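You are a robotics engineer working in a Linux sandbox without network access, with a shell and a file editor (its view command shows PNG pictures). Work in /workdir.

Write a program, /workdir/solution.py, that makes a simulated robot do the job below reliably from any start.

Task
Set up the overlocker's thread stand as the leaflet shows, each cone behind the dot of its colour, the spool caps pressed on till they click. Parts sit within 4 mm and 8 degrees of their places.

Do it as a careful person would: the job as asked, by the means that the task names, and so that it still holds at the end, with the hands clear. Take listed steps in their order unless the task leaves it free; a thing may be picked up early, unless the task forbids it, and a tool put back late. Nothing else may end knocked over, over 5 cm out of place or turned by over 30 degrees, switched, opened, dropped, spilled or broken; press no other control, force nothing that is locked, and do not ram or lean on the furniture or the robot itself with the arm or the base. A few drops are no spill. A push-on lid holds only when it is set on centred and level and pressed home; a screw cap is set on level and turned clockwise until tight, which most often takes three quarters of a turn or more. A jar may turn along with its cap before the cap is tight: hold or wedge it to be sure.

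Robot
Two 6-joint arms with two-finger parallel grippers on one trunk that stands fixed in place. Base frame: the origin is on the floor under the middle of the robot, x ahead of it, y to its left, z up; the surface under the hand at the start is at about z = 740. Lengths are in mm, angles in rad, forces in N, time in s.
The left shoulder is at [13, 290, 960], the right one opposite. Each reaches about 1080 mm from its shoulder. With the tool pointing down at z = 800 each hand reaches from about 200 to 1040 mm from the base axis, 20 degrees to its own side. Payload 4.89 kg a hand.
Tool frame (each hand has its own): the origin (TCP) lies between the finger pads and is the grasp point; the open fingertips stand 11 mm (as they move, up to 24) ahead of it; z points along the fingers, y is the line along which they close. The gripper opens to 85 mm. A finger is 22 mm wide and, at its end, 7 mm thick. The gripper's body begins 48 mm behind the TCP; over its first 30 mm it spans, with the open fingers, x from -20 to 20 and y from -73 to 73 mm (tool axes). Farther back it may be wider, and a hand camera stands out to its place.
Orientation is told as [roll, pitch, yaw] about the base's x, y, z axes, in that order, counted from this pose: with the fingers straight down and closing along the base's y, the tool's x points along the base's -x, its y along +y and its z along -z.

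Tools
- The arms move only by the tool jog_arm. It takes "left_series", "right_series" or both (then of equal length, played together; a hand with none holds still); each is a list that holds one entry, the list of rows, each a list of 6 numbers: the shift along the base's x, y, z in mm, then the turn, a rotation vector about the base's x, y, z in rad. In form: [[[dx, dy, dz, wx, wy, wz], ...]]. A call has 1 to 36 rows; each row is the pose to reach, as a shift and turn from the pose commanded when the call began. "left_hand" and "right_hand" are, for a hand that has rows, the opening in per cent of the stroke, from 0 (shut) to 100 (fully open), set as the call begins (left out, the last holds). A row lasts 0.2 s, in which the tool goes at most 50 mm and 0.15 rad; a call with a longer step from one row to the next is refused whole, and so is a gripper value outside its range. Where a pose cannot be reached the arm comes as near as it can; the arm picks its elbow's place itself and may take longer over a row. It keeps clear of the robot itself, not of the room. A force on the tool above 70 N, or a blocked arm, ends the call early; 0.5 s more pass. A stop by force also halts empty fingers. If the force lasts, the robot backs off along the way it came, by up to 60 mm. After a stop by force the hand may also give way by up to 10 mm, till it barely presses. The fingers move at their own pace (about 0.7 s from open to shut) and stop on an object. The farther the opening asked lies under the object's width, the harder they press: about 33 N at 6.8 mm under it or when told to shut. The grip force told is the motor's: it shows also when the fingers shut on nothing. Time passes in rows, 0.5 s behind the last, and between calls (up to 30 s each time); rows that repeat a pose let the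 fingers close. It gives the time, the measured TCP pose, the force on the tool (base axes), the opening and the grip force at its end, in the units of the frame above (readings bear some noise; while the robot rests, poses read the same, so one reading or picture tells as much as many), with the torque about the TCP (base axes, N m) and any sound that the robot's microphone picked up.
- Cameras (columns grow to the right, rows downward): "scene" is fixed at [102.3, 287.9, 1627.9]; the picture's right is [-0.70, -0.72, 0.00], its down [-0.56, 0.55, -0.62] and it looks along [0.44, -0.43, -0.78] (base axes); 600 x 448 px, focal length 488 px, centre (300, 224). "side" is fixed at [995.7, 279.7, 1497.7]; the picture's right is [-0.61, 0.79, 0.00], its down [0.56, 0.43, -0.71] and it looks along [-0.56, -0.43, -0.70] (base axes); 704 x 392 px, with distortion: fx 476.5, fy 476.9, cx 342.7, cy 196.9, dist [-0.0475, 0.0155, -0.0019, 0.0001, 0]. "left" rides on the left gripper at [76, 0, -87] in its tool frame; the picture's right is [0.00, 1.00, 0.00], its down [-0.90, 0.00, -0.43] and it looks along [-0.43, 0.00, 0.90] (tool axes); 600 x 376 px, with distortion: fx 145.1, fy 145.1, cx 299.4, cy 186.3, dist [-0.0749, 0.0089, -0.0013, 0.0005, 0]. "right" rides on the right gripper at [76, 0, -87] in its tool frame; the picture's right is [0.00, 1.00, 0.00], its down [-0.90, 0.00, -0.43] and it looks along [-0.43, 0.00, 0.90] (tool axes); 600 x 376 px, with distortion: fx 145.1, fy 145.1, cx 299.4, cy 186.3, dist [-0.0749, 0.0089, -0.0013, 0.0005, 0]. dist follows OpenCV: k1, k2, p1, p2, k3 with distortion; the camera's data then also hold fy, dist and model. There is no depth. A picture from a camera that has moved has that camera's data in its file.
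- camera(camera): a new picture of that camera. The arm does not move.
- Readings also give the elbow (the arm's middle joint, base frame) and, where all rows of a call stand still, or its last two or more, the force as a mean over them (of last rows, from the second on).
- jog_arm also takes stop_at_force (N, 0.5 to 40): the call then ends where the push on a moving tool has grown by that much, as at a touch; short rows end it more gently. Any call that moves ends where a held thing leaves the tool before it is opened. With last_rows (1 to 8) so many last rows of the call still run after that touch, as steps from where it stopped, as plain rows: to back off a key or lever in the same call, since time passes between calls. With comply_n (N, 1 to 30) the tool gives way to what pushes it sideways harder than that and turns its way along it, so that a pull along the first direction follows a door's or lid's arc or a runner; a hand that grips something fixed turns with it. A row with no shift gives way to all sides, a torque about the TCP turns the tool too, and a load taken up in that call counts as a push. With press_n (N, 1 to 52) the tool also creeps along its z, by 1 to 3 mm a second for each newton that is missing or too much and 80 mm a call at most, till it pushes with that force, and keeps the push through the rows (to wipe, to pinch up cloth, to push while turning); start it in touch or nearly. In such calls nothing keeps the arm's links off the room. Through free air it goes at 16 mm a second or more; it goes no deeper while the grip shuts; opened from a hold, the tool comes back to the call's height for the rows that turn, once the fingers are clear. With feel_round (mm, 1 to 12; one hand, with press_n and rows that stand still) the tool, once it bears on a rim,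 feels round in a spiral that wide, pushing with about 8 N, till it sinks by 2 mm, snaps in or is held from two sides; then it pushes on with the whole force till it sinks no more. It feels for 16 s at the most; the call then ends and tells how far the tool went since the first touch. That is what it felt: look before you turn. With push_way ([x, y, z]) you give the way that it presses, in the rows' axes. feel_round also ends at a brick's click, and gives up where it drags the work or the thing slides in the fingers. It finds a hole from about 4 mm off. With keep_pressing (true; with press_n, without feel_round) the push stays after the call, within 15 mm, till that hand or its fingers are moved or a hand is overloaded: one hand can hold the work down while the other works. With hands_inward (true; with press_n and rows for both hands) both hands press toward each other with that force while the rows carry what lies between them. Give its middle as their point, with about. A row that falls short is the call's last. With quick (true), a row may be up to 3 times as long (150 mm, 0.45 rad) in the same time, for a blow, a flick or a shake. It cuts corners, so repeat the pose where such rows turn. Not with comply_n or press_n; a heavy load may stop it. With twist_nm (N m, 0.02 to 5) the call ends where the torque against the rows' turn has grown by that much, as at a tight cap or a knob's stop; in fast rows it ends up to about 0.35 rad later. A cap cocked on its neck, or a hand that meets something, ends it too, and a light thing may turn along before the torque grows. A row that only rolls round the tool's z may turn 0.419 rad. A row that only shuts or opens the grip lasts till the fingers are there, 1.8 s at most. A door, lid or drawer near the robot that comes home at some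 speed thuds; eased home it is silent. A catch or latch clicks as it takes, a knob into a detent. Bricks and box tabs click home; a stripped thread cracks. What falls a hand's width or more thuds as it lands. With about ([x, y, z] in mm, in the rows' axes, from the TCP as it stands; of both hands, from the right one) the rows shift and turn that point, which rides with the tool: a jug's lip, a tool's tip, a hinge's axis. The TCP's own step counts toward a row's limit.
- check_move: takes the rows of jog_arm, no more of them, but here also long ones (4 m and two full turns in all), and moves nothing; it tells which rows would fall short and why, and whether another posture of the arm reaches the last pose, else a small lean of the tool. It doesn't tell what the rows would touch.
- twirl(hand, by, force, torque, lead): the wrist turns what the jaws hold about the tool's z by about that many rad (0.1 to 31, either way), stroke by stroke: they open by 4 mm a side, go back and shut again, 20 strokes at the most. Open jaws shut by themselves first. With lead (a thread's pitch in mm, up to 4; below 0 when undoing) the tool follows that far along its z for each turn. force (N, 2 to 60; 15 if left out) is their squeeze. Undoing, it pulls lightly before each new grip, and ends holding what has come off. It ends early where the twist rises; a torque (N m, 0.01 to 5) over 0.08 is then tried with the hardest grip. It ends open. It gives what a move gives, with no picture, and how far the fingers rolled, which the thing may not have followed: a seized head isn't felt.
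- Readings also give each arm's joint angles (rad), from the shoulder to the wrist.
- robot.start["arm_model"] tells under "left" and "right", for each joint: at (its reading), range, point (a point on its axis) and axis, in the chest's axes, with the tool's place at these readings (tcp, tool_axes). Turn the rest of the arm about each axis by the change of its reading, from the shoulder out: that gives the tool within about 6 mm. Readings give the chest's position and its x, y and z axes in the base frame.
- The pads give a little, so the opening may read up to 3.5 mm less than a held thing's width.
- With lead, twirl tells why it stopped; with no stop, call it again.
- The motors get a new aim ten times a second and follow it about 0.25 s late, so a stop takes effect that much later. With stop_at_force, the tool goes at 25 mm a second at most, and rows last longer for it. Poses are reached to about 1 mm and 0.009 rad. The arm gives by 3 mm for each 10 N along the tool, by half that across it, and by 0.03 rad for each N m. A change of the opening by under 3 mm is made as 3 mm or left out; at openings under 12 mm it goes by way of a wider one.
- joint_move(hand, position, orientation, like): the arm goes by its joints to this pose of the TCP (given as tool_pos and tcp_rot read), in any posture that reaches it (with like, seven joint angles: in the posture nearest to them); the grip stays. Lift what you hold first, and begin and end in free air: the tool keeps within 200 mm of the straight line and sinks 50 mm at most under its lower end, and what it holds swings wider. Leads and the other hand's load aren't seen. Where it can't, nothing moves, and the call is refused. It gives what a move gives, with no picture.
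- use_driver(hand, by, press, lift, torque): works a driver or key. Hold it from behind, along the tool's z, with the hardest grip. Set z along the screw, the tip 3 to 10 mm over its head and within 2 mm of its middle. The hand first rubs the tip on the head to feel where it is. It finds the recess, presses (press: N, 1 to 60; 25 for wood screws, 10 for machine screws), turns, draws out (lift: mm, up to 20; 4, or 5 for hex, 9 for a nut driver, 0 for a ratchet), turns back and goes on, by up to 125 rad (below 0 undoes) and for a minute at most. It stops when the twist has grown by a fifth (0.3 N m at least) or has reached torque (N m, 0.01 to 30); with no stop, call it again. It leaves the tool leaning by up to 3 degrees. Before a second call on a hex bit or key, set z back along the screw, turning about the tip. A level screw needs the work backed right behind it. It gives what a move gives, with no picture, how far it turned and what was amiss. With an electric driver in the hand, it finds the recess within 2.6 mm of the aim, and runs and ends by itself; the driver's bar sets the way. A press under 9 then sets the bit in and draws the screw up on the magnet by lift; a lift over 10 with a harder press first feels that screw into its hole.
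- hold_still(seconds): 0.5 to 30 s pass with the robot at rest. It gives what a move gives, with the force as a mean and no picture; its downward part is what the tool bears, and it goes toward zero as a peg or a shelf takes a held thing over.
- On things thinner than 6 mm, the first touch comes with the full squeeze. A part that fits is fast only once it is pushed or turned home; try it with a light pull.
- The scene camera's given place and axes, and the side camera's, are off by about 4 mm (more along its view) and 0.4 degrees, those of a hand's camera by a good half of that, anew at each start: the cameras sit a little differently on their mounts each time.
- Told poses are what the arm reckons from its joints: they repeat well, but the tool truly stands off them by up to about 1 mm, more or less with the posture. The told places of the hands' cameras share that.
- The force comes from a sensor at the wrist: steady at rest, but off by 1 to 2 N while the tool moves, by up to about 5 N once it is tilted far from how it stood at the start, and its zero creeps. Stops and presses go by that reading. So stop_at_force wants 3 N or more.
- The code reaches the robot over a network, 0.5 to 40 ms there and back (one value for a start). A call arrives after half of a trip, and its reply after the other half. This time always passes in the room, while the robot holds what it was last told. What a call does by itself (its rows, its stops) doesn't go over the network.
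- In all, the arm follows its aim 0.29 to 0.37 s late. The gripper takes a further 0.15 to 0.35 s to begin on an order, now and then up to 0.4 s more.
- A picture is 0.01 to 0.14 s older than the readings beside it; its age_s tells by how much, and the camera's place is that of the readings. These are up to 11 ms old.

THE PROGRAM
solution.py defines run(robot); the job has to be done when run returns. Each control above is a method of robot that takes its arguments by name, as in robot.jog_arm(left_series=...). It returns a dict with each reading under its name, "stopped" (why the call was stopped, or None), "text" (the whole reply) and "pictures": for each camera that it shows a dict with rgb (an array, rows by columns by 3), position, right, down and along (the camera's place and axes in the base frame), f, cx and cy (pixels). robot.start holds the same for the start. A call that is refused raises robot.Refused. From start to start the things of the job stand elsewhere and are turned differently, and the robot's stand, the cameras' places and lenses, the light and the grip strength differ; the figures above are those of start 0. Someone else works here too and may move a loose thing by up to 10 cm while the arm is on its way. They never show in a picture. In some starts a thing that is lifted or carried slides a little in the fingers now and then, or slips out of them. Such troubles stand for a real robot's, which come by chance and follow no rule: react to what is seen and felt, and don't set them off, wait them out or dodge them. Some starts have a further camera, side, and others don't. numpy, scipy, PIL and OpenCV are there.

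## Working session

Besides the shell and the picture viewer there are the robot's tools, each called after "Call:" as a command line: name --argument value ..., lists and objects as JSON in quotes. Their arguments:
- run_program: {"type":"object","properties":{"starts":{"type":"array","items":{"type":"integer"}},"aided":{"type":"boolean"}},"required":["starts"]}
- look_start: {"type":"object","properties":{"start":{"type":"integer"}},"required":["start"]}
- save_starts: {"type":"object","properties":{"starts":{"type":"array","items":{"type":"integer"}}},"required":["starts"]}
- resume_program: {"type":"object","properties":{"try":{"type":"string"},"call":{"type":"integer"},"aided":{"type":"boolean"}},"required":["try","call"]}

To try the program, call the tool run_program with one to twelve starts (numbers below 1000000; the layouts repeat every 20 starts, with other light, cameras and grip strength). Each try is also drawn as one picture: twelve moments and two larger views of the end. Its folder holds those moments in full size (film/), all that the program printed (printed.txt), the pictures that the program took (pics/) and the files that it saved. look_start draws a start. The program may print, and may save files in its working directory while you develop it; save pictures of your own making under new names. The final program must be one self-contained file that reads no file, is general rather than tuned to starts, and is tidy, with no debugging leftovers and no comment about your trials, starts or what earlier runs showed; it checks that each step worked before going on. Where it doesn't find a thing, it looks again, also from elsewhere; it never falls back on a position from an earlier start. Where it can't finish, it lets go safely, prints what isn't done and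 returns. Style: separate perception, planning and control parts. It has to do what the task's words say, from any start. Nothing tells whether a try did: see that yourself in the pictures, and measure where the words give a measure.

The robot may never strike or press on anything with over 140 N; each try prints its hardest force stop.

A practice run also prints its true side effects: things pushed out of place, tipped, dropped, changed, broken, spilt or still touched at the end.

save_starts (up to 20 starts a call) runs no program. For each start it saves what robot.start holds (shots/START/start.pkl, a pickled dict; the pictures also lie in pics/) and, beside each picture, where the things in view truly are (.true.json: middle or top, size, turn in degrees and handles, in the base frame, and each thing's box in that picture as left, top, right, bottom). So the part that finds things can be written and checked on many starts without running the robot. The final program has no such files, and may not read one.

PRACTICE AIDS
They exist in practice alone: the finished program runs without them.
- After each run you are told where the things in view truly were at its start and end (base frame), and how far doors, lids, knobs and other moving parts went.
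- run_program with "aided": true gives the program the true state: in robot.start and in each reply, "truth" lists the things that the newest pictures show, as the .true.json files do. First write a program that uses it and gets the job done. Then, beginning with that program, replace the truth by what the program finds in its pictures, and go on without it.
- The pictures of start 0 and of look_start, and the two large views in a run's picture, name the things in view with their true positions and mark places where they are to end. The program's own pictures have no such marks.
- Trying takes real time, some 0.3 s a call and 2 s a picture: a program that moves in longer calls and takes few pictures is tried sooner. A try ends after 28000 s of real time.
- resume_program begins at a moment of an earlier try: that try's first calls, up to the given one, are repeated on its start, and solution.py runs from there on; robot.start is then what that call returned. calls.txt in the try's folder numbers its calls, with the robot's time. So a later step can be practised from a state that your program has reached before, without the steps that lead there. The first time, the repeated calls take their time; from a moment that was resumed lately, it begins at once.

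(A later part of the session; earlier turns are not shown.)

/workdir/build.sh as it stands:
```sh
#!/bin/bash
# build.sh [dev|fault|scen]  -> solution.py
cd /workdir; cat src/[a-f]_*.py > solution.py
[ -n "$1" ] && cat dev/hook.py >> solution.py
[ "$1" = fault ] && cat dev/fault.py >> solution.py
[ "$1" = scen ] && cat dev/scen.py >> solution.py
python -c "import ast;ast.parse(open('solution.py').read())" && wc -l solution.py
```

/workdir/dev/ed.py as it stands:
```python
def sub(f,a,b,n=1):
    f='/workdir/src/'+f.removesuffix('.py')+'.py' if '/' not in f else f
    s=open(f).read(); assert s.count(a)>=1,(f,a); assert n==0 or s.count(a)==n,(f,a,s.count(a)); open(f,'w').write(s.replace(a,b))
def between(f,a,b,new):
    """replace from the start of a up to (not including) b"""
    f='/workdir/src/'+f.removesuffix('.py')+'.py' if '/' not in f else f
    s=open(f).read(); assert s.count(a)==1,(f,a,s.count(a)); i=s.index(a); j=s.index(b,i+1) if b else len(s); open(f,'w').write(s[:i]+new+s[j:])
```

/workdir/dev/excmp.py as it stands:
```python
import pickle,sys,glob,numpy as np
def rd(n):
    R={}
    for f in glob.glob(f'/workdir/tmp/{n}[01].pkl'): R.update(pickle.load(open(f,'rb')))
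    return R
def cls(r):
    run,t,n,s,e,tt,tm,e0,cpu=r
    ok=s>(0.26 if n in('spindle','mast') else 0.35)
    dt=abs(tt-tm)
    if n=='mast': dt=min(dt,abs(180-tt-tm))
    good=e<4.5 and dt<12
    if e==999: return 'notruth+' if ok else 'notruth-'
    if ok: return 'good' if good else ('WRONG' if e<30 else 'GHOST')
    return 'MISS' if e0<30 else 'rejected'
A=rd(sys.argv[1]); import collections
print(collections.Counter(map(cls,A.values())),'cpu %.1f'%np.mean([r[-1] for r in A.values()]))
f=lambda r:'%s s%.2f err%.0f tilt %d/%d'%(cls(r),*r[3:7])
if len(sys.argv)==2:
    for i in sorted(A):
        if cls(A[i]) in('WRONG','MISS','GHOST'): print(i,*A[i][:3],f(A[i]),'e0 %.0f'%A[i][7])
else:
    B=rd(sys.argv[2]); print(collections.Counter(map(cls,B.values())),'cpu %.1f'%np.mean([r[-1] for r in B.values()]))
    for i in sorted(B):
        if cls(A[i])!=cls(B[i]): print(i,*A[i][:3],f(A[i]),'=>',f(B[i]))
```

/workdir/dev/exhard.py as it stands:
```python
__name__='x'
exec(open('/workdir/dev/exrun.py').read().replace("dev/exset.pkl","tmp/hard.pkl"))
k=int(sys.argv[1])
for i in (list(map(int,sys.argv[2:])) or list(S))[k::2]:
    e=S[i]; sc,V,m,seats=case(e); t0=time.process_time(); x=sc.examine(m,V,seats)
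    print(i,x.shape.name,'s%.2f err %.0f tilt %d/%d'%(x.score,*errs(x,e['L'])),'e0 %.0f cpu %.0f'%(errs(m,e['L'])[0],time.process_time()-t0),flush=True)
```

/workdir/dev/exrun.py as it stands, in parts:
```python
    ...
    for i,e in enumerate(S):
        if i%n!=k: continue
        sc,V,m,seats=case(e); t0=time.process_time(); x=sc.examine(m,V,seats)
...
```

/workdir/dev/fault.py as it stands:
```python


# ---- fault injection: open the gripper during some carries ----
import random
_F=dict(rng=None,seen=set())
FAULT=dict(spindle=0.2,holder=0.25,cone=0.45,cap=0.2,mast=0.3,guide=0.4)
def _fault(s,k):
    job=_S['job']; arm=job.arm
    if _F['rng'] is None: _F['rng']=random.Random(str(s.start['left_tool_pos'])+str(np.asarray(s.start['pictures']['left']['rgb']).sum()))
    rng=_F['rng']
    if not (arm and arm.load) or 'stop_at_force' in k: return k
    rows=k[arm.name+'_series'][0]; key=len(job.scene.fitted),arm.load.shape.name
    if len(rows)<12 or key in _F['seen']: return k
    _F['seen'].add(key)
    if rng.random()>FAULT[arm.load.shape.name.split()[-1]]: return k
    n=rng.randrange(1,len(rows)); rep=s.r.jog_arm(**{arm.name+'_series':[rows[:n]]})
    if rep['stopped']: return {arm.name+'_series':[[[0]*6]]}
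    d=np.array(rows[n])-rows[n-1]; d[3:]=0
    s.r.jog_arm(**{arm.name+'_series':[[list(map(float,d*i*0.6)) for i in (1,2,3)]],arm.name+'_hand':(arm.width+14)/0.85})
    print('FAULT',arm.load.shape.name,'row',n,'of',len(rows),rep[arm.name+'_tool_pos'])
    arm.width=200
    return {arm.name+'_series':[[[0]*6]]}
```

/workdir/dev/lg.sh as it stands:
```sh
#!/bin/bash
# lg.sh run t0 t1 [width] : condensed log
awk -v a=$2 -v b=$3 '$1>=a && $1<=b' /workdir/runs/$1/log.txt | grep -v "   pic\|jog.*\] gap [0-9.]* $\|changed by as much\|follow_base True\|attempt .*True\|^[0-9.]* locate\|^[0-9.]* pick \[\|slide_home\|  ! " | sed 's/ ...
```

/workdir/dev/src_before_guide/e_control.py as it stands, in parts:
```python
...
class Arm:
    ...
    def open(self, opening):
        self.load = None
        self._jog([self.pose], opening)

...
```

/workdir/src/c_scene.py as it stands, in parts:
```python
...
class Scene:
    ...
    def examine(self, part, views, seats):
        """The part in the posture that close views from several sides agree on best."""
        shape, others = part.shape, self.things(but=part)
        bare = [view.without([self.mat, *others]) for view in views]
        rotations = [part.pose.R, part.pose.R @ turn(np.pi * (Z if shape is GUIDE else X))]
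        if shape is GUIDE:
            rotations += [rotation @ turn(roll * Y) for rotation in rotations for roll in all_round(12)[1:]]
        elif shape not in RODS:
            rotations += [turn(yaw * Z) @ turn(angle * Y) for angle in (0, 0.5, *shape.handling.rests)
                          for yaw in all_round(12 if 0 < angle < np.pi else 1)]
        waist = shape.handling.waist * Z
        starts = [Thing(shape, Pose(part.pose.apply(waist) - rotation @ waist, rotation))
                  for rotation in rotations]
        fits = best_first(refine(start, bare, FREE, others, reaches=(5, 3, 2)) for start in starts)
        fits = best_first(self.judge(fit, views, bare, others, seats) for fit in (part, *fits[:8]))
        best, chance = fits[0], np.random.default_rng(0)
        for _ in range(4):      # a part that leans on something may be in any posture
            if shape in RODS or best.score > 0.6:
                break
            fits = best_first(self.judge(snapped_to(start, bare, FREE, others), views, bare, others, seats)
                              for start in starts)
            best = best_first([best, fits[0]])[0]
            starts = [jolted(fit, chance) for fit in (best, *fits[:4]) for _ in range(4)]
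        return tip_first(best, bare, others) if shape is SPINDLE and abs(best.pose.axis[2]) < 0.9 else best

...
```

```bash
cd /workdir && dev/lg.sh 042_start401 810 2500 200 | grep -v "measure\|to_seat -> None\|landing\|set_down" | head -40
```

```text
824.0 find_strays -> [thread guide@[345.9 -90.3 760.4] ax[11 0 -99] s0.58 (err [-0.2 0.6 -0.5] tilt 172), thread guide@[344.5 -90.1 781.7] ax[0 0 100] s0.40 (err [-1.6 0.8 18.7] tilt 172)]
852.1 examine -> thread guide@[346.2 -90.6 761.1] ax[16 0 -99] s0.68 (err [-0.1 0.3 1.1] tilt 172)
858.3 check right hand would fall short: row 5, 6, 7, 8, 9 (row 5: joint 6 at its end (1 is at the shoulder); short by 4.0 mm and 0.96 rad; another posture of the arm reaches the last pose)
858.3 check right hand would fall short: row 5, 6, 7, 8, 9 (row 5: joint 6 at its end (1 is at the shoulder); short by 2.0 mm and 0.89 rad; another posture of the arm reaches the last pose)
858.3 check right hand would fall short: row 5, 6, 7, 8, 9 (row 5: joint 6 at its end (1 is at the shoulder); short by 6.0 mm and 1.047 rad; another posture of the arm reaches the last pose)
858.3 check right hand would fall short: row 5, 6, 7, 8, 9 (row 5: joint 6 at its end (1 is at the shoulder); short by 1.0 mm and 0.838 rad; another posture of the arm reaches the last pose)
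858.3 to_mat -> Plan lean 0.00 above False w 24 give 14.4 spot P[305. -179.7 769.7] z[0 0 -100] y[0 100 0]
898.0 examine -> thread guide@[304.9 -179.8 759.3] ax[0 0 -100] s0.66 (err [-0.1 -0.6 0.3] tilt 180)
898.0 attempt [thread guide at +0] -> False
903.9 check right hand would fall short: row 6 (row 6: the arm would meet the robot's body; short by 58.0 mm and 0.0 rad; another posture of the arm reaches the last pose)
903.9 check right hand would fall short: row 2, 3, 4, 5, 6 (row 2: the arm would meet the robot's body; short by 121.0 mm and 0.454 rad; no clear posture reaches the last pose from here; it does with 
903.9 to_mat -> Plan lean 2.36 above False w 11 give 3.5 spot P[365. -309.7 760.7] z[0 100 0] y[-100 0 0]
952.0 examine -> thread guide@[362.7 -299.8 760.1] ax[0 100 0] s0.64 (err [-0.3 0.2 0.1] tilt 90)
952.0 attempt [thread guide at +0] -> False
957.9 to_mat -> Plan lean 0.98 above False w 11 give 3.5 spot P[365. -302.7 753. ] z[0 30 96] y[-100 0 0]
1000.2 examine -> thread guide@[365.2 -299.5 759.2] ax[0 0 100] s0.68 (err [0.2 0.5 0.2] tilt 0)
1000.2 attempt [thread guide at +0] -> False
1005.8 check right hand would fall short: row 4, 5, 6, 7, 8 (row 4: joint 6 at its end (1 is at the shoulder); short by 12.0 mm and 1.239 rad; another posture of the arm reaches the last pose)
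1005.8 check right hand would fall short: row 5, 6, 7, 8, 9 (row 5: joint 6 at its end (1 is at the shoulder); short by 9.0 mm and 1.274 rad; another posture of the arm reaches the last pose)
1005.8 check right hand would fall short: row 6 (row 6: the arm would meet the robot's body; short by 4.0 mm and 0.0 rad; another posture of the arm reaches the last pose)
1005.8 check right hand would fall short: row 5, 6, 7, 8, 9 (row 5: joint 6 at its end (1 is at the shoulder); short by 9.0 mm and 1.292 rad; another posture of the arm reaches the last pose)
1005.8 check right hand would fall short: row 5, 6, 7, 8, 9 (row 5: joint 6 at its end (1 is at the shoulder); short by 9.0 mm and 1.292 rad; another posture of the arm reaches the last pose)
1005.8 check right hand would fall short: row 5, 6, 7, 8, 9 (row 5: joint 6 at its end (1 is at the shoulder); short by 8.0 mm and 1.257 rad; another posture of the arm reaches the last pose)
1005.8 check right hand would fall short: row 6, 7, 8, 9, 10 (row 6: joint 6 at its end (1 is at the shoulder); short by 6.0 mm and 1.222 rad; another posture of the arm reaches the last pose)
1021.3 to_seat -> Plan lean 0.00 above True w 22 give 3.5 spot None
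1044.8 short -1.3 thread guide@[481.1 -89.3 898.5] ax[-1 0 100] s0.00 (err [0.1 -0.3 -0.6] tilt 0)
1047.6 check_seated [thread guide at +0] -> True
1053.2 PRINT done 18/18 clock 1053 38 calls 140 pics 30 taps {}
```

```bash
cd /workdir; sed -i 's/        if i%n!=k: continue/        if i%n!=k or 14<=i<=40 or 95<=i<=121: continue/' dev/exrun.py; export OMP_NUM_THREADS=1 OPENBLAS_NUM_THREADS=1; (python dev/exrun.py new 0 2 & python dev/exrun.py new 1 2; wait); python dev/excmp.py old new
```

```text
Still running in the background as job /tmp/bash_jobs.1000/63f7347b696f (pid 12490).
```

```bash
cat /tmp/bash_jobs.1000/63f7347b696f/stdout /tmp/bash_jobs.1000/63f7347b696f/stderr
```

```text
Counter({'good': 280, 'GHOST': 106, 'rejected': 29, 'MISS': 21, 'WRONG': 9}) cpu 2.2
Counter({'good': 305, 'GHOST': 54, 'rejected': 27, 'MISS': 4, 'WRONG': 1}) cpu 5.2
41 025_start400 2781.8 thread guide MISS s0.19 err9 tilt 93/59 => good s0.44 err0 tilt 93/93
42 025_start400 2797.3 thread guide MISS s0.24 err7 tilt 93/58 => good s0.41 err1 tilt 93/87
165 029_start401 3787.7 spool cap MISS s0.32 err7 tilt 115/44 => good s0.43 err1 tilt 115/116
166 029_start401 3842.1 spool cap WRONG s0.36 err3 tilt 115/34 => good s0.56 err2 tilt 115/116
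169 029_start401 3941.0 spool cap MISS s0.35 err8 tilt 115/44 => good s0.55 err2 tilt 115/116
172 029_start401 4036.9 spool cap WRONG s0.35 err7 tilt 115/44 => good s0.54 err2 tilt 115/116
176 029_start401 4178.8 spool cap MISS s0.28 err6 tilt 0/44 => good s0.67 err1 tilt 0/0
196 029_start404 827.0 spool cap rejected s0.11 err185 tilt 0/44 => GHOST s0.65 err177 tilt 0/9
201 029_start404 1131.0 thread guide MISS s0.08 err9 tilt 0/0 => good s0.81 err1 tilt 0/0
217 029_start407 676.6 red cone WRONG s0.38 err10 tilt 78/93 => good s0.59 err1 tilt 78/78
243 029_start410 997.1 spool cap rejected s0.29 err164 tilt 0/44 => GHOST s0.67 err166 tilt 0/0
250 030_start401 841.0 thread guide WRONG s0.36 err9 tilt 172/168 => good s0.68 err1 tilt 172/170
251 030_start401 904.9 thread guide WRONG s0.41 err19 tilt 172/0 => good s0.68 err1 tilt 172/170
252 030_start401 1028.0 thread guide WRONG s0.38 err19 tilt 172/0 => good s0.67 err0 tilt 172/172
253 030_start401 1137.6 thread guide WRONG s0.48 err13 tilt 172/5 => good s0.67 err1 tilt 172/171
314 030_start412 807.2 red cone WRONG s0.58 err5 tilt 0/3 => good s0.70 err1 tilt 0/0
328 030_start413 478.5 cone holder MISS s0.20 err4 tilt 0/179 => good s0.74 err1 tilt 0/0
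338 030_start414 1020.8 thread guide MISS s0.30 err39 tilt 151/150 => good s0.36 err3 tilt 151/155
339 030_start414 1036.0 thread guide MISS s0.30 err38 tilt 151/150 => good s0.36 err2 tilt 151/154
354 030_start416 945.0 thread guide MISS s0.06 err9 tilt 0/0 => WRONG s0.47 err10 tilt 0/175
374 036_start424 414.9 cone holder WRONG s0.38 err5 tilt 22/17 => good s0.67 err1 tilt 22/21
377 036_start424 630.9 cone holder MISS s0.18 err11 tilt 22/121 => good s0.66 err1 tilt 22/21
397 036_start425 1162.8 thread guide MISS s0.15 err28 tilt 180/179 => good s0.42 err1 tilt 180/179
400 036_start426 588.7 red cone MISS s0.17 err15 tilt 66/93 => good s0.60 err1 tilt 66/66
401 036_start426 606.6 red cone MISS s0.17 err15 tilt 66/93 => good s0.62 err1 tilt 66/66
402 036_start426 624.2 red cone MISS s0.04 err24 tilt 66/93 => good s0.64 err1 tilt 66/67
414 036_start427 1105.1 thread guide MISS s0.34 err33 tilt 159/0 => good s0.37 err2 tilt 159/160
433 036_start439 556.9 blue cone MISS s0.18 err10 tilt 94/93 => good s0.64 err1 tilt 94/93
```

```bash
cd /workdir && cat > tmp/e.py <<'E'
exec(open('/workdir/dev/ed.py').read())
sub('c_scene','for fit in (best, *fits[:4]) for _ in range(4)]','for fit in (part, best, *fits[:4]) for _ in range(4)]')
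E
python tmp/e.py; export OMP_NUM_THREADS=1 OPENBLAS_NUM_THREADS=1; L="354 201 41 338 340 395 402 412 413 328"; (python dev/exhard.py 0 $L & python dev/exhard.py 1 $L; wait) | sort -n; sed -i 's/^FAULT=.*/FAULT=dict(spindle=0.2,holder=0.25,cone=0.35,cap=0.2,mast=0.4,guide=0.8)/' dev/fault.py; ./build.sh fault
```

```text
41 thread guide s0.44 err 0 tilt 93/93 e0 26 cpu 31
201 thread guide s0.81 err 1 tilt 0/0 e0 9 cpu 11
328 cone holder s0.74 err 1 tilt 0/0 e0 15 cpu 5
338 thread guide s0.36 err 3 tilt 151/155 e0 4 cpu 26
340 thread guide s0.18 err 3 tilt 151/162 e0 22 cpu 27
354 thread guide s0.79 err 1 tilt 0/0 e0 10 cpu 16
395 thread guide s0.32 err 0 tilt 180/179 e0 3 cpu 29
402 red cone s0.65 err 1 tilt 66/67 e0 23 cpu 20
412 thread guide s0.35 err 3 tilt 159/162 e0 10 cpu 28
413 thread guide s0.34 err 1 tilt 159/159 e0 6 cpu 26
2393 solution.py
```

Call:
run_program --starts '[600,601,602,603,604,605,606,607,608,609]' --aided true

```text
start 600: the program ran to its end; ended at 1284 s after 742 calls; force stops 0; side effects: none; picture: runs/043_start600/film.png
truly, at the start (base frame, mm): thread stand base middle [545.0, -140.0, 761.0], turned -90.0 degrees; spindle middle [595.0, 225.0, 797.0], turned -90.0 degrees; cone holder middle [338.0, -417.0, 762.0], turned -74.0 degrees; overlocker cone middle [395.0, 70.0, 782.0], turned -90.0 degrees; spindle middle [595.0, 180.0, 797.0], turned -90.0 degrees; cone holder middle [450.0, -508.0, 762.0], turned 163.0 degrees; overlocker cone middle [485.0, 150.0, 782.0], turned -90.0 degrees; spindle middle [595.0, 135.0, 797.0], turned -90.0 degrees; cone holder middle [636.0, -490.0, 762.0], turned -180.0 degrees; overlocker cone middle [495.0, 60.0, 782.0], turned -90.0 degrees; spindle middle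 [595.0, 90.0, 797.0], turned -90.0 degrees; cone holder middle [442.0, -374.0, 762.0], turned -170.0 degrees; overlocker cone middle [395.0, 160.0, 782.0], turned -90.0 degrees; square mast middle [595.0, 45.0, 824.0], turned -90.0 degrees; thread guide middle [401.0, -140.0, 759.0], turned -90.0 degrees; spool cap middle [550.0, -340.0, 760.0], turned -90.0 degrees
truly, at the end (base frame, mm): thread stand base middle [545.0, -140.0, 761.0], turned -90.0 degrees; spindle middle [537.0, -236.0, 803.0], turned -90.0 degrees; cone holder middle [538.0, -172.0, 786.0], turned -85.0 degrees; overlocker cone middle [537.0, -44.0, 810.0], turned -90.0 degrees; cone holder middle [537.0, -44.0, 786.0], turned 171.0 degrees; overlocker cone middle [537.0, -108.0, 810.0], turned -90.0 degrees; spindle middle [537.0, -108.0, 803.0], turned -90.0 degrees; cone holder middle [537.0, -108.0, 786.0], turned -119.0 degrees; overlocker cone middle [538.0, -172.0, 810.0], turned -89.0 degrees; spindle middle [537.0, -44.0, 803.0], turned -90.0 degrees; cone holder middle [537.0, -236.0, 786.0], turned 175.0 degrees; overlocker cone middle [538.0, -236.0, 810.0], turned -89.0 degrees; square mast middle [581.0, -140.0, 830.0], turned -90.0 degrees; thread guide middle [561.0, -140.0, 899.0], turned -90.0 degrees; spool cap middle [537.0, -236.0, 848.0], turned -89.0 degrees; spool cap middle [537.0, -108.0, 848.0], turned -90.0 degrees
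done 18/18 clock 1284 cpu 209 calls 728 pics 191 taps {'spindle': 1}

start 601: the program ran to its end; ended at 1009 s after 562 calls; force stops 0; side effects: none; picture: runs/043_start601/film.png
truly, at the start (base frame, mm): thread stand base middle [445.0, -90.0, 761.0], turned -90.0 degrees; spindle middle [495.0, 275.0, 797.0], turned -90.0 degrees; cone holder middle [284.0, -304.0, 762.0], turned 149.0 degrees; overlocker cone middle [295.0, 120.0, 782.0], turned -90.0 degrees; spindle middle [495.0, 230.0, 797.0], turned -90.0 degrees; cone holder middle [236.0, -397.0, 762.0], turned 150.0 degrees; overlocker cone middle [385.0, 200.0, 782.0], turned -90.0 degrees; spindle middle [495.0, 185.0, 797.0], turned -90.0 degrees; cone holder middle [396.0, -389.0, 762.0], turned -1.0 degrees; overlocker cone middle [395.0, 110.0, 782.0], turned -90.0 degrees; spindle middle [495.0, 140.0, 797.0], turned -90.0 degrees; cone holder middle [526.0, -466.0, 762.0], turned 31.0 degrees; overlocker cone middle [295.0, 210.0, 782.0], turned -90.0 degrees; square mast middle [495.0, 95.0, 824.0], turned -90.0 degrees; thread guide middle [301.0, -90.0, 759.0], turned -90.0 degrees; spool cap middle [450.0, -290.0, 760.0], turned -90.0 degrees
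truly, at the end (base frame, mm): thread stand base middle [445.0, -90.0, 761.0], turned -90.0 degrees; spindle middle [437.0, -186.0, 803.0], turned -72.0 degrees; cone holder middle [437.0, -186.0, 786.0], turned 157.0 degrees; overlocker cone middle [437.0, 7.0, 810.0], turned -63.0 degrees; spindle middle [437.0, -122.0, 803.0], turned -91.0 degrees; cone holder middle [438.0, -57.0, 786.0], turned -136.0 degrees; overlocker cone middle [438.0, -57.0, 810.0], turned -90.0 degrees; spindle middle [437.0, -58.0, 803.0], turned -96.0 degrees; cone holder middle [437.0, -122.0, 786.0], turned 98.0 degrees; overlocker cone middle [437.0, -122.0, 810.0], turned -90.0 degrees; spindle middle [437.0, 6.0, 803.0], turned -79.0 degrees; cone holder middle [437.0, 6.0, 786.0], turned 57.0 degrees; overlocker cone middle [437.0, -186.0, 810.0], turned -90.0 degrees; square mast middle [481.0, -90.0, 830.0], turned -90.0 degrees; thread guide middle [461.0, -90.0, 899.0], turned -90.0 degrees; spool cap middle [437.0, -186.0, 848.0], turned -75.0 degrees
done 18/18 clock 1009 cpu 177 calls 556 pics 141 taps {}

start 602: the program ran to its end; ended at 955 s after 578 calls; force stops 0; side effects: none; picture: runs/043_start602/film.png
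truly, at the start (base frame, mm): thread stand base middle [434.0, -166.0, 761.0], turned -76.0 degrees; spindle middle [495.0, 225.0, 797.0], turned -90.0 degrees; cone holder middle [378.0, -396.0, 762.0], turned -72.0 degrees; overlocker cone middle [295.0, 70.0, 782.0], turned -90.0 degrees; spindle middle [495.0, 180.0, 797.0], turned -90.0 degrees; cone holder middle [260.0, -448.0, 762.0], turned -46.0 degrees; overlocker cone middle [376.0, 159.0, 782.0], turned -172.0 degrees; spindle middle [495.0, 135.0, 797.0], turned -90.0 degrees; cone holder middle [340.0, -497.0, 762.0], turned 18.0 degrees; overlocker cone middle [395.0, 60.0, 782.0], turned -90.0 degrees; spindle middle [495.0, 90.0, 797.0], turned -90.0 degrees; cone holder middle [502.0, -518.0, 762.0], turned -97.0 degrees; overlocker cone middle [295.0, 160.0, 782.0], turned -90.0 degrees; square mast middle [495.0, 45.0, 824.0], turned -90.0 degrees; thread guide middle [301.0, -140.0, 759.0], turned -90.0 degrees; spool cap middle [440.0, -353.0, 760.0], turned 87.0 degrees
truly, at the end (base frame, mm): thread stand base middle [434.0, -166.0, 761.0], turned -76.0 degrees; spindle middle [449.0, -261.0, 803.0], turned -90.0 degrees; cone holder middle [449.0, -262.0, 786.0], turned -57.0 degrees; overlocker cone middle [404.0, -74.0, 810.0], turned -91.0 degrees; spindle middle [433.0, -199.0, 803.0], turned -89.0 degrees; cone holder middle [434.0, -199.0, 786.0], turned 30.0 degrees; overlocker cone middle [419.0, -136.0, 810.0], turned 168.0 degrees; spindle middle [418.0, -137.0, 803.0], turned -89.0 degrees; cone holder middle [419.0, -137.0, 786.0], turned 47.0 degrees; overlocker cone middle [434.0, -199.0, 810.0], turned -96.0 degrees; spindle middle [403.0, -74.0, 803.0], turned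 -92.0 degrees; cone holder middle [403.0, -74.0, 786.0], turned -98.0 degrees; overlocker cone middle [449.0, -262.0, 810.0], turned -90.0 degrees; square mast middle [469.0, -158.0, 830.0], turned -76.0 degrees; thread guide middle [450.0, -162.0, 899.0], turned -77.0 degrees; spool cap middle [449.0, -261.0, 848.0], turned 102.0 degrees
done 18/18 clock 955 cpu 144 calls 568 pics 151 taps {}

start 603: the program ran to its end; ended at 1357 s after 792 calls; force stops 0; side effects: none; picture: runs/043_start603/film.png
truly, at the start (base frame, mm): thread stand base middle [495.0, -40.0, 761.0], turned -90.0 degrees; spindle middle [545.0, 325.0, 797.0], turned -90.0 degrees; cone holder middle [290.0, -307.0, 762.0], turned -179.0 degrees; overlocker cone middle [345.0, 170.0, 782.0], turned -90.0 degrees; spindle middle [545.0, 280.0, 797.0], turned -90.0 degrees; cone holder middle [549.0, -389.0, 762.0], turned -147.0 degrees; overlocker cone middle [470.0, 249.0, 782.0], turned -5.0 degrees; spindle middle [545.0, 235.0, 797.0], turned -90.0 degrees; cone holder middle [368.0, -247.0, 762.0], turned -12.0 degrees; overlocker cone middle [445.0, 160.0, 782.0], turned -90.0 degrees; spindle middle [545.0, 190.0, 797.0], turned -90.0 degrees; cone holder middle [396.0, -399.0, 762.0], turned -123.0 degrees; overlocker cone middle [330.0, 243.0, 782.0], turned 18.0 degrees; square mast middle [545.0, 145.0, 824.0], turned -90.0 degrees; thread guide middle [364.0, 19.0, 759.0], turned -90.0 degrees; spool cap middle [500.0, -240.0, 760.0], turned -90.0 degrees
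truly, at the end (base frame, mm): thread stand base middle [495.0, -40.0, 761.0], turned -90.0 degrees; spindle middle [487.0, -136.0, 803.0], turned -73.0 degrees; cone holder middle [487.0, -72.0, 786.0], turned -160.0 degrees; overlocker cone middle [488.0, 57.0, 810.0], turned -90.0 degrees; spindle middle [487.0, -72.0, 803.0], turned -89.0 degrees; cone holder middle [487.0, -8.0, 786.0], turned -132.0 degrees; overlocker cone middle [487.0, -8.0, 810.0], turned 150.0 degrees; spindle middle [487.0, -8.0, 803.0], turned -90.0 degrees; cone holder middle [487.0, -136.0, 786.0], turned 17.0 degrees; overlocker cone middle [487.0, -72.0, 810.0], turned 165.0 degrees; spindle middle [487.0, 56.0, 803.0], turned -90.0 degrees; cone holder middle [487.0, 57.0, 786.0], turned 40.0 degrees; overlocker cone middle [487.0, -136.0, 810.0], turned 11.0 degrees; square mast middle [531.0, -40.0, 830.0], turned -90.0 degrees; thread guide middle [511.0, -40.0, 899.0], turned -90.0 degrees; spool cap middle [487.0, -136.0, 848.0], turned -75.0 degrees
done 18/18 clock 1357 cpu 231 calls 778 pics 203 taps {}

start 604: the program ran to its end; ended at 1440 s after 850 calls; force stops 0; side effects: none; picture: runs/043_start604/film.png
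truly, at the start (base frame, mm): thread stand base middle [495.0, -40.0, 761.0], turned -90.0 degrees; spindle middle [545.0, 325.0, 797.0], turned -90.0 degrees; cone holder middle [279.0, -253.0, 761.0], turned -57.0 degrees; overlocker cone middle [345.0, 170.0, 782.0], turned -90.0 degrees; spindle middle [545.0, 280.0, 797.0], turned -90.0 degrees; cone holder middle [376.0, -328.0, 762.0], turned -38.0 degrees; overlocker cone middle [464.0, 250.0, 782.0], turned 115.0 degrees; spindle middle [545.0, 235.0, 797.0], turned -90.0 degrees; cone holder middle [377.0, -254.0, 762.0], turned 159.0 degrees; overlocker cone middle [445.0, 160.0, 782.0], turned -90.0 degrees; spindle middle [545.0, 190.0, 797.0], turned -90.0 degrees; cone holder middle [485.0, -380.0, 762.0], turned -125.0 degrees; overlocker cone middle [330.0, 252.0, 782.0], turned -169.0 degrees; square mast middle [545.0, 145.0, 824.0], turned -90.0 degrees; thread guide middle [383.0, -33.0, 759.0], turned -98.0 degrees; spool cap middle [500.0, -240.0, 760.0], turned -90.0 degrees
truly, at the end (base frame, mm): thread stand base middle [495.0, -40.0, 761.0], turned -90.0 degrees; spindle middle [487.0, -136.0, 803.0], turned -90.0 degrees; cone holder middle [487.0, -72.0, 786.0], turned 38.0 degrees; overlocker cone middle [488.0, 57.0, 810.0], turned 91.0 degrees; spindle middle [487.0, -72.0, 803.0], turned -78.0 degrees; cone holder middle [487.0, -8.0, 786.0], turned -23.0 degrees; overlocker cone middle [488.0, -8.0, 810.0], turned 115.0 degrees; spindle middle [487.0, -8.0, 803.0], turned -91.0 degrees; cone holder middle [487.0, -136.0, 786.0], turned 158.0 degrees; overlocker cone middle [487.0, -72.0, 810.0], turned -89.0 degrees; spindle middle [487.0, 56.0, 803.0], turned -89.0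 degrees; cone holder middle [488.0, 56.0, 786.0], turned -108.0 degrees; overlocker cone middle [487.0, -135.0, 810.0], turned -169.0 degrees; square mast middle [531.0, -40.0, 830.0], turned -90.0 degrees; thread guide middle [512.0, -40.0, 899.0], turned -90.0 degrees; spool cap middle [487.0, -136.0, 848.0], turned -97.0 degrees
done 18/18 clock 1440 cpu 230 calls 842 pics 214 taps {}

start 605: the program ran to its end; ended at 1339 s after 802 calls; force stops 0; side effects: none; picture: runs/043_start605/film.png
truly, at the start (base frame, mm): thread stand base middle [545.0, -40.0, 761.0], turned -90.0 degrees; spindle middle [595.0, 325.0, 797.0], turned -90.0 degrees; cone holder middle [327.0, -301.0, 760.0], turned 73.0 degrees; overlocker cone middle [395.0, 170.0, 782.0], turned -90.0 degrees; spindle middle [595.0, 280.0, 797.0], turned -90.0 degrees; cone holder middle [606.0, -390.0, 762.0], turned 78.0 degrees; overlocker cone middle [482.0, 236.0, 782.0], turned 127.0 degrees; spindle middle [595.0, 235.0, 797.0], turned -90.0 degrees; cone holder middle [369.0, -386.0, 762.0], turned -26.0 degrees; overlocker cone middle [506.0, 145.0, 782.0], turned 43.0 degrees; spindle middle [595.0, 190.0, 797.0], turned -90.0 degrees; cone holder middle [497.0, -361.0, 762.0], turned 121.0 degrees; overlocker cone middle [395.0, 260.0, 782.0], turned -90.0 degrees; square mast middle [595.0, 145.0, 824.0], turned -90.0 degrees; thread guide middle [401.0, -40.0, 759.0], turned -90.0 degrees; spool cap middle [550.0, -240.0, 760.0], turned -90.0 degrees
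truly, at the end (base frame, mm): thread stand base middle [545.0, -40.0, 761.0], turned -90.0 degrees; spindle middle [537.0, -136.0, 803.0], turned -90.0 degrees; cone holder middle [538.0, -8.0, 786.0], turned 123.0 degrees; overlocker cone middle [538.0, 56.0, 810.0], turned -95.0 degrees; spindle middle [537.0, -72.0, 803.0], turned -90.0 degrees; overlocker cone middle [538.0, -7.0, 810.0], turned 0.0 degrees; spindle middle [537.0, -8.0, 803.0], turned -90.0 degrees; overlocker cone middle [537.0, -72.0, 810.0], turned 74.0 degrees; spindle middle [537.0, 56.0, 803.0], turned -91.0 degrees; overlocker cone middle [537.0, -135.0, 810.0], turned -91.0 degrees; square mast middle [581.0, -40.0, 830.0], turned 180.0 degrees; thread guide middle [562.0, -41.0, 899.0], turned -90.0 degrees; spool cap middle [537.0, -136.0, 848.0], turned -91.0 degrees; spool cap middle [537.0, -8.0, 848.0], turned -90.0 degrees; spool cap middle [537.0, -72.0, 848.0], turned -90.0 degrees; spool cap middle [537.0, 56.0, 848.0], turned -121.0 degrees
done 18/18 clock 1339 cpu 189 calls 790 pics 194 taps {'mast': 1}

start 606: the program ran to its end; ended at 1994 s after 1146 calls; force stops 0; side effects: none; picture: runs/043_start606/film.png
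truly, at the start (base frame, mm): thread stand base middle [745.0, 10.0, 761.0], turned -90.0 degrees; spindle middle [795.0, 375.0, 797.0], turned -90.0 degrees; cone holder middle [626.0, -205.0, 762.0], turned 141.0 degrees; overlocker cone middle [595.0, 220.0, 782.0], turned -90.0 degrees; spindle middle [795.0, 330.0, 797.0], turned -90.0 degrees; cone holder middle [606.0, -333.0, 762.0], turned -158.0 degrees; overlocker cone middle [705.0, 290.0, 782.0], turned 46.0 degrees; spindle middle [795.0, 285.0, 797.0], turned -90.0 degrees; cone holder middle [759.0, -356.0, 762.0], turned 139.0 degrees; overlocker cone middle [695.0, 210.0, 782.0], turned -90.0 degrees; spindle middle [795.0, 240.0, 797.0], turned -90.0 degrees; cone holder middle [524.0, -265.0, 759.0], turned 61.0 degrees; overlocker cone middle [595.0, 310.0, 782.0], turned -90.0 degrees; square mast middle [795.0, 195.0, 824.0], turned -90.0 degrees; thread guide middle [601.0, 10.0, 759.0], turned -90.0 degrees; spool cap middle [750.0, -190.0, 760.0], turned -90.0 degrees
truly, at the end (base frame, mm): thread stand base middle [745.0, 10.0, 761.0], turned -90.0 degrees; spindle middle [737.0, -86.0, 803.0], turned -90.0 degrees; cone holder middle [737.0, -86.0, 786.0], turned 118.0 degrees; overlocker cone middle [737.0, 107.0, 810.0], turned -86.0 degrees; spindle middle [737.0, -22.0, 803.0], turned -90.0 degrees; cone holder middle [737.0, 106.0, 786.0], turned 172.0 degrees; overlocker cone middle [738.0, 43.0, 810.0], turned 44.0 degrees; spindle middle [737.0, 42.0, 803.0], turned -89.0 degrees; cone holder middle [737.0, 42.0, 786.0], turned 109.0 degrees; overlocker cone middle [738.0, -22.0, 810.0], turned -89.0 degrees; spindle middle [737.0, 106.0, 803.0], turned -90.0 degrees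; cone holder middle [737.0, -22.0, 786.0], turned 122.0 degrees; overlocker cone middle [738.0, -86.0, 810.0], turned -16.0 degrees; square mast middle [781.0, 20.0, 848.0], turned -93.0 degrees; thread guide middle [600.0, 10.0, 759.0], turned -90.0 degrees; spool cap middle [737.0, -86.0, 848.0], turned -90.0 degrees
Not done: mast at +0 mm along the base
Not done: thread guide at +0 mm along the base
done 16/18 clock 1994 cpu 431 calls 1140 pics 325 taps {}

start 607: the program ran to its end; ended at 1388 s after 801 calls; force stops 0; side effects: none; picture: runs/043_start607/film.png
truly, at the start (base frame, mm): thread stand base middle [645.0, 10.0, 761.0], turned -90.0 degrees; spindle middle [695.0, 375.0, 797.0], turned -90.0 degrees; cone holder middle [558.0, -246.0, 762.0], turned 10.0 degrees; overlocker cone middle [495.0, 220.0, 782.0], turned -90.0 degrees; spindle middle [695.0, 330.0, 797.0], turned -90.0 degrees; cone holder middle [474.0, -257.0, 762.0], turned 100.0 degrees; overlocker cone middle [585.0, 300.0, 782.0], turned -90.0 degrees; spindle middle [695.0, 285.0, 797.0], turned -90.0 degrees; cone holder middle [738.0, -359.0, 762.0], turned -94.0 degrees; overlocker cone middle [595.0, 210.0, 782.0], turned -90.0 degrees; spindle middle [695.0, 240.0, 797.0], turned -90.0 degrees; cone holder middle [546.0, -367.0, 762.0], turned 169.0 degrees; overlocker cone middle [498.0, 324.0, 782.0], turned 8.0 degrees; square mast middle [695.0, 195.0, 824.0], turned -90.0 degrees; thread guide middle [501.0, 10.0, 759.0], turned -90.0 degrees; spool cap middle [650.0, -190.0, 760.0], turned -90.0 degrees
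truly, at the end (base frame, mm): thread stand base middle [645.0, 10.0, 761.0], turned -90.0 degrees; spindle middle [637.0, -86.0, 803.0], turned -90.0 degrees; cone holder middle [636.0, -86.0, 786.0], turned 45.0 degrees; overlocker cone middle [635.0, 106.0, 810.0], turned -89.0 degrees; spindle middle [636.0, -22.0, 803.0], turned -89.0 degrees; cone holder middle [636.0, -22.0, 786.0], turned 83.0 degrees; overlocker cone middle [635.0, 42.0, 810.0], turned -91.0 degrees; spindle middle [636.0, 42.0, 803.0], turned -90.0 degrees; cone holder middle [636.0, 42.0, 786.0], turned -79.0 degrees; overlocker cone middle [635.0, -22.0, 810.0], turned -89.0 degrees; spindle middle [636.0, 106.0, 803.0], turned -88.0 degrees; cone holder middle [636.0, 106.0, 786.0], turned 139.0 degrees; overlocker cone middle [635.0, -86.0, 810.0], turned 10.0 degrees; square mast middle [681.0, 10.0, 830.0], turned -90.0 degrees; thread guide middle [662.0, 10.0, 899.0], turned -90.0 degrees; spool cap middle [636.0, -86.0, 848.0], turned -60.0 degrees
done 18/18 clock 1388 cpu 249 calls 787 pics 207 taps {}

start 608: the program ran to its end; ended at 1747 s after 1121 calls; force stops 0; side effects: none; picture: runs/043_start608/film.png
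truly, at the start (base frame, mm): thread stand base middle [495.0, -90.0, 761.0], turned -90.0 degrees; spindle middle [545.0, 275.0, 797.0], turned -90.0 degrees; cone holder middle [390.0, -449.0, 762.0], turned -28.0 degrees; overlocker cone middle [345.0, 120.0, 782.0], turned -90.0 degrees; spindle middle [545.0, 230.0, 797.0], turned -90.0 degrees; cone holder middle [292.0, -421.0, 762.0], turned -67.0 degrees; overlocker cone middle [452.0, 207.0, 782.0], turned -157.0 degrees; spindle middle [545.0, 185.0, 797.0], turned -90.0 degrees; cone holder middle [375.0, -302.0, 762.0], turned 20.0 degrees; overlocker cone middle [429.0, 94.0, 782.0], turned 167.0 degrees; spindle middle [545.0, 140.0, 797.0], turned -90.0 degrees; cone holder middle [465.0, -418.0, 762.0], turned 70.0 degrees; overlocker cone middle [345.0, 210.0, 782.0], turned -90.0 degrees; square mast middle [545.0, 95.0, 824.0], turned -90.0 degrees; thread guide middle [369.0, -64.0, 759.0], turned -81.0 degrees; spool cap middle [500.0, -290.0, 760.0], turned -90.0 degrees
truly, at the end (base frame, mm): thread stand base middle [495.0, -90.0, 761.0], turned -90.0 degrees; spindle middle [487.0, -186.0, 803.0], turned -90.0 degrees; cone holder middle [488.0, -122.0, 786.0], turned -37.0 degrees; overlocker cone middle [345.0, 120.0, 782.0], turned -90.0 degrees; spindle middle [487.0, -122.0, 803.0], turned -90.0 degrees; cone holder middle [486.0, -58.0, 786.0], turned -37.0 degrees; overlocker cone middle [485.0, -58.0, 810.0], turned -158.0 degrees; spindle middle [486.0, -58.0, 803.0], turned -91.0 degrees; cone holder middle [375.0, -302.0, 762.0], turned 20.0 degrees; overlocker cone middle [487.0, -122.0, 810.0], turned 166.0 degrees; spindle middle [487.0, 6.0, 803.0], turned -73.0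 degrees; cone holder middle [487.0, -187.0, 786.0], turned 115.0 degrees; overlocker cone middle [487.0, -186.0, 810.0], turned -90.0 degrees; square mast middle [531.0, -90.0, 830.0], turned -90.0 degrees; thread guide middle [512.0, -90.0, 899.0], turned -90.0 degrees; spool cap middle [487.0, -186.0, 848.0], turned -90.0 degrees
Not done: spindle at +96 mm along the base
Not done: cone holder at +96 mm along the base
Not done: yellow cone at +96 mm along the base
Not done: spool cap at +96 mm along the base
done 14/18 clock 1747 cpu 400 calls 1111 pics 302 taps {}

start 609: the program ran to its end; ended at 1014 s after 584 calls; force stops 0; side effects: none; picture: runs/043_start609/film.png
truly, at the start (base frame, mm): thread stand base middle [444.0, 52.0, 761.0], turned -90.0 degrees; spindle middle [492.0, 418.0, 797.0], turned -90.0 degrees; cone holder middle [274.0, -314.0, 762.0], turned 141.0 degrees; overlocker cone middle [287.0, 280.0, 782.0], turned -59.0 degrees; spindle middle [492.0, 373.0, 797.0], turned -90.0 degrees; cone holder middle [353.0, -317.0, 762.0], turned -20.0 degrees; overlocker cone middle [418.0, 343.0, 782.0], turned 99.0 degrees; spindle middle [493.0, 328.0, 797.0], turned -90.0 degrees; cone holder middle [439.0, -296.0, 762.0], turned 135.0 degrees; overlocker cone middle [393.0, 252.0, 782.0], turned -90.0 degrees; spindle middle [493.0, 283.0, 797.0], turned -90.0 degrees; cone holder middle [528.0, -309.0, 762.0], turned 141.0 degrees; overlocker cone middle [293.0, 352.0, 782.0], turned -90.0 degrees; square mast middle [493.0, 238.0, 824.0], turned -90.0 degrees; thread guide middle [300.0, 52.0, 759.0], turned -90.0 degrees; spool cap middle [450.0, -147.0, 760.0], turned -90.0 degrees
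truly, at the end (base frame, mm): thread stand base middle [444.0, 53.0, 761.0], turned -90.0 degrees; spindle middle [436.0, -44.0, 803.0], turned -91.0 degrees; cone holder middle [435.0, 149.0, 786.0], turned 171.0 degrees; overlocker cone middle [436.0, 149.0, 810.0], turned -59.0 degrees; spindle middle [436.0, 21.0, 803.0], turned -90.0 degrees; cone holder middle [436.0, 85.0, 786.0], turned -16.0 degrees; overlocker cone middle [436.0, 85.0, 810.0], turned 100.0 degrees; spindle middle [436.0, 84.0, 803.0], turned -89.0 degrees; cone holder middle [436.0, -44.0, 786.0], turned 165.0 degrees; overlocker cone middle [437.0, 21.0, 810.0], turned -90.0 degrees; spindle middle [435.0, 148.0, 803.0], turned -90.0 degrees; cone holder middle [437.0, 21.0, 786.0], turned 171.0 degrees; overlocker cone middle [437.0, -43.0, 810.0], turned -105.0 degrees; square mast middle [480.0, 53.0, 830.0], turned -90.0 degrees; thread guide middle [461.0, 53.0, 899.0], turned -90.0 degrees; spool cap middle [436.0, 84.0, 848.0], turned -125.0 degrees
done 18/18 clock 1014 cpu 166 calls 574 pics 150 taps {}
```

```bash
cd /workdir; grep -c FAULT runs/043_*/log.txt | tr '\n' ' '; grep -H "PRINT\|CRASH" runs/043_*/log.txt | grep -v "done 18\|FAULT\|slipped" | sed 's#runs/043_start##; s#/log.txt:# #' | cut -c1-170
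```

```text
runs/043_start600/log.txt:7 runs/043_start601/log.txt:3 runs/043_start602/log.txt:5 runs/043_start603/log.txt:7 runs/043_start604/log.txt:4 runs/043_start605/log.txt:5 runs/043_start606/log.txt:3 runs/043_start607/log.txt:7 runs/043_start608/log.txt:5 runs/043_start609/log.txt:5 600 1206.8 PRINT thread guide at +0 mm along the base: the jaws shut to 12 mm on the thread guide
600 1213.0 PRINT thread guide at +0 mm along the base: the thread guide is no longer there
601 652.5 PRINT green cone at +32 mm along the base: the green cone has shifted in the fingers
602 277.0 PRINT cone holder at +32 mm along the base: the cone holder is no longer there
603 1070.7 PRINT mast at +0 mm along the base: the mast lies otherwise than it seemed
604 849.7 PRINT spool cap at -96 mm along the base: the fingers met something over the spool cap
604 867.2 PRINT spool cap at -96 mm along the base: the fingers met something over the spool cap
604 937.2 PRINT spool cap at -96 mm along the base: the right arm was stopped: stopped in row 31 (right hand): the arm was blocked (hand on something outside); the comman
604 1074.2 PRINT spool cap at -96 mm along the base: the spool cap is no longer there
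605 324.6 PRINT cone holder at +96 mm along the base: the jaws shut to 40 mm on the cone holder
605 1080.3 PRINT mast at +0 mm along the base: the fingers met something over the mast
605 1107.1 PRINT mast at +0 mm along the base: the fingers met something over the mast
605 1111.8 PRINT mast at +0 mm along the base: a move was refused: row 1 steps farther than a row can; nothing moved
605 1115.8 PRINT mast at +0 mm along the base: a move was refused: row 1 steps farther than a row can; nothing moved
605 1129.5 PRINT mast at +0 mm along the base: the fingers met something over the mast
605 1157.8 PRINT mast at +0 mm along the base: the fingers met something over the mast
605 1219.1 PRINT mast at +0 mm along the base: the fingers met something over the mast
605 1224.9 PRINT mast at +0 mm along the base: the mast is no longer there
606 580.1 PRINT blue cone at -96 mm along the base: the blue cone is no longer there
606 718.2 PRINT yellow cone at +96 mm along the base: the yellow cone is no longer there
606 982.1 PRINT mast at +0 mm along the base: the mast is no longer there
606 1021.3 PRINT mast at +0 mm along the base: the mast is no longer there
606 1060.0 PRINT mast at +0 mm along the base: the mast is no longer there
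606 1099.6 PRINT mast at +0 mm along the base: the mast is no longer there
606 1138.6 PRINT mast at +0 mm along the base: the mast is no longer there
606 1177.9 PRINT mast at +0 mm along the base: the mast is no longer there
606 1216.1 PRINT mast at +0 mm along the base: the mast is no longer there
606 1255.3 PRINT mast at +0 mm along the base: the mast is no longer there
606 1295.0 PRINT mast at +0 mm along the base: the mast is no longer there
606 1334.2 PRINT mast at +0 mm along the base: the mast is no longer there
606 1372.0 PRINT mast at +0 mm along the base: the mast is no longer there
606 1410.4 PRINT mast at +0 mm along the base: the mast is no longer there
606 1448.1 PRINT mast at +0 mm along the base: the mast is no longer there
606 1486.5 PRINT mast at +0 mm along the base: the mast is no longer there
606 1524.1 PRINT mast at +0 mm along the base: the mast is no longer there
606 1562.0 PRINT mast at +0 mm along the base: the mast is no longer there
606 1599.6 PRINT mast at +0 mm along the base: the mast is no longer there
606 1637.5 PRINT mast at +0 mm along the base: the mast is no longer there
606 1676.3 PRINT mast at +0 mm along the base: the mast is no longer there
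606 1715.7 PRINT mast at +0 mm along the base: the mast is no longer there
606 1754.9 PRINT mast at +0 mm along the base: the mast is no longer there
606 1793.4 PRINT mast at +0 mm along the base: the mast is no longer there
606 1831.9 PRINT mast at +0 mm along the base: the mast is no longer there
606 1869.9 PRINT mast at +0 mm along the base: the mast is no longer there
606 1908.1 PRINT mast at +0 mm along the base: the mast is no longer there
606 1946.6 PRINT mast at +0 mm along the base: the mast is no longer there
606 1985.3 PRINT mast at +0 mm along the base: the mast is no longer there
606 1994.1 PRINT Not done: mast at +0 mm along the base
606 1994.1 PRINT Not done: thread guide at +0 mm along the base
606 1994.1 PRINT done 16/18 clock 1994 cpu 431 calls 1140 pics 325 taps {}
607 470.9 PRINT cone holder at -96 mm along the base: the cone holder is no longer there
608 247.7 PRINT spindle at +96 mm along the base: the fingers met something over the spindle
608 256.1 PRINT spindle at +96 mm along the base: the spindle is no longer there
608 301.6 PRINT spindle at +96 mm along the base: the fingers met something over the spindle
608 309.8 PRINT spindle at +96 mm along the base: the spindle is no longer there
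608 353.9 PRINT spindle at +96 mm along the base: the fingers met something over the spindle
608 362.2 PRINT spindle at +96 mm along the base: the spindle is no longer there
608 403.6 PRINT spindle at +96 mm along the base: the spindle is no longer there
608 445.7 PRINT spindle at +96 mm along the base: the spindle is no longer there
608 487.1 PRINT spindle at +96 mm along the base: the spindle is no longer there
608 532.0 PRINT spindle at +96 mm along the base: the fingers met something over the spindle
608 540.3 PRINT spindle at +96 mm along the base: the spindle is no longer there
608 582.0 PRINT spindle at +96 mm along the base: the spindle is no longer there
608 625.0 PRINT spindle at +96 mm along the base: the fingers met something over the spindle
608 932.7 PRINT spool cap at +32 mm along the base: the fingers met something over the spool cap
608 1030.1 PRINT spindle at +96 mm along the base: the spindle is no longer there
608 1070.8 PRINT spindle at +96 mm along the base: the spindle is no longer there
608 1115.4 PRINT spindle at +96 mm along the base: the fingers met something over the spindle
608 1123.9 PRINT spindle at +96 mm along the base: the spindle is no longer there
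608 1169.7 PRINT spindle at +96 mm along the base: the fingers met something over the spindle
608 1177.8 PRINT spindle at +96 mm along the base: the spindle is no longer there
608 1219.6 PRINT spindle at +96 mm along the base: the spindle is no longer there
608 1261.4 PRINT spindle at +96 mm along the base: the spindle is no longer there
608 1301.4 PRINT spindle at +96 mm along the base: the spindle is no longer there
608 1341.1 PRINT spindle at +96 mm along the base: the spindle is no longer there
608 1379.7 PRINT spindle at +96 mm along the base: the spindle is no longer there
608 1424.8 PRINT spindle at +96 mm along the base: the fingers met something over the spindle
608 1432.9 PRINT spindle at +96 mm along the base: the spindle is no longer there
608 1747.0 PRINT Not done: spindle at +96 mm along the base
608 1747.0 PRINT Not done: cone holder at +96 mm along the base
608 1747.0 PRINT Not done: yellow cone at +96 mm along the base
608 1747.0 PRINT Not done: spool cap at +96 mm along the base
608 1747.0 PRINT done 14/18 clock 1747 cpu 400 calls 1111 pics 302 taps {}
609 741.9 PRINT spool cap at -96 mm along the base: the spool cap is no longer there
```

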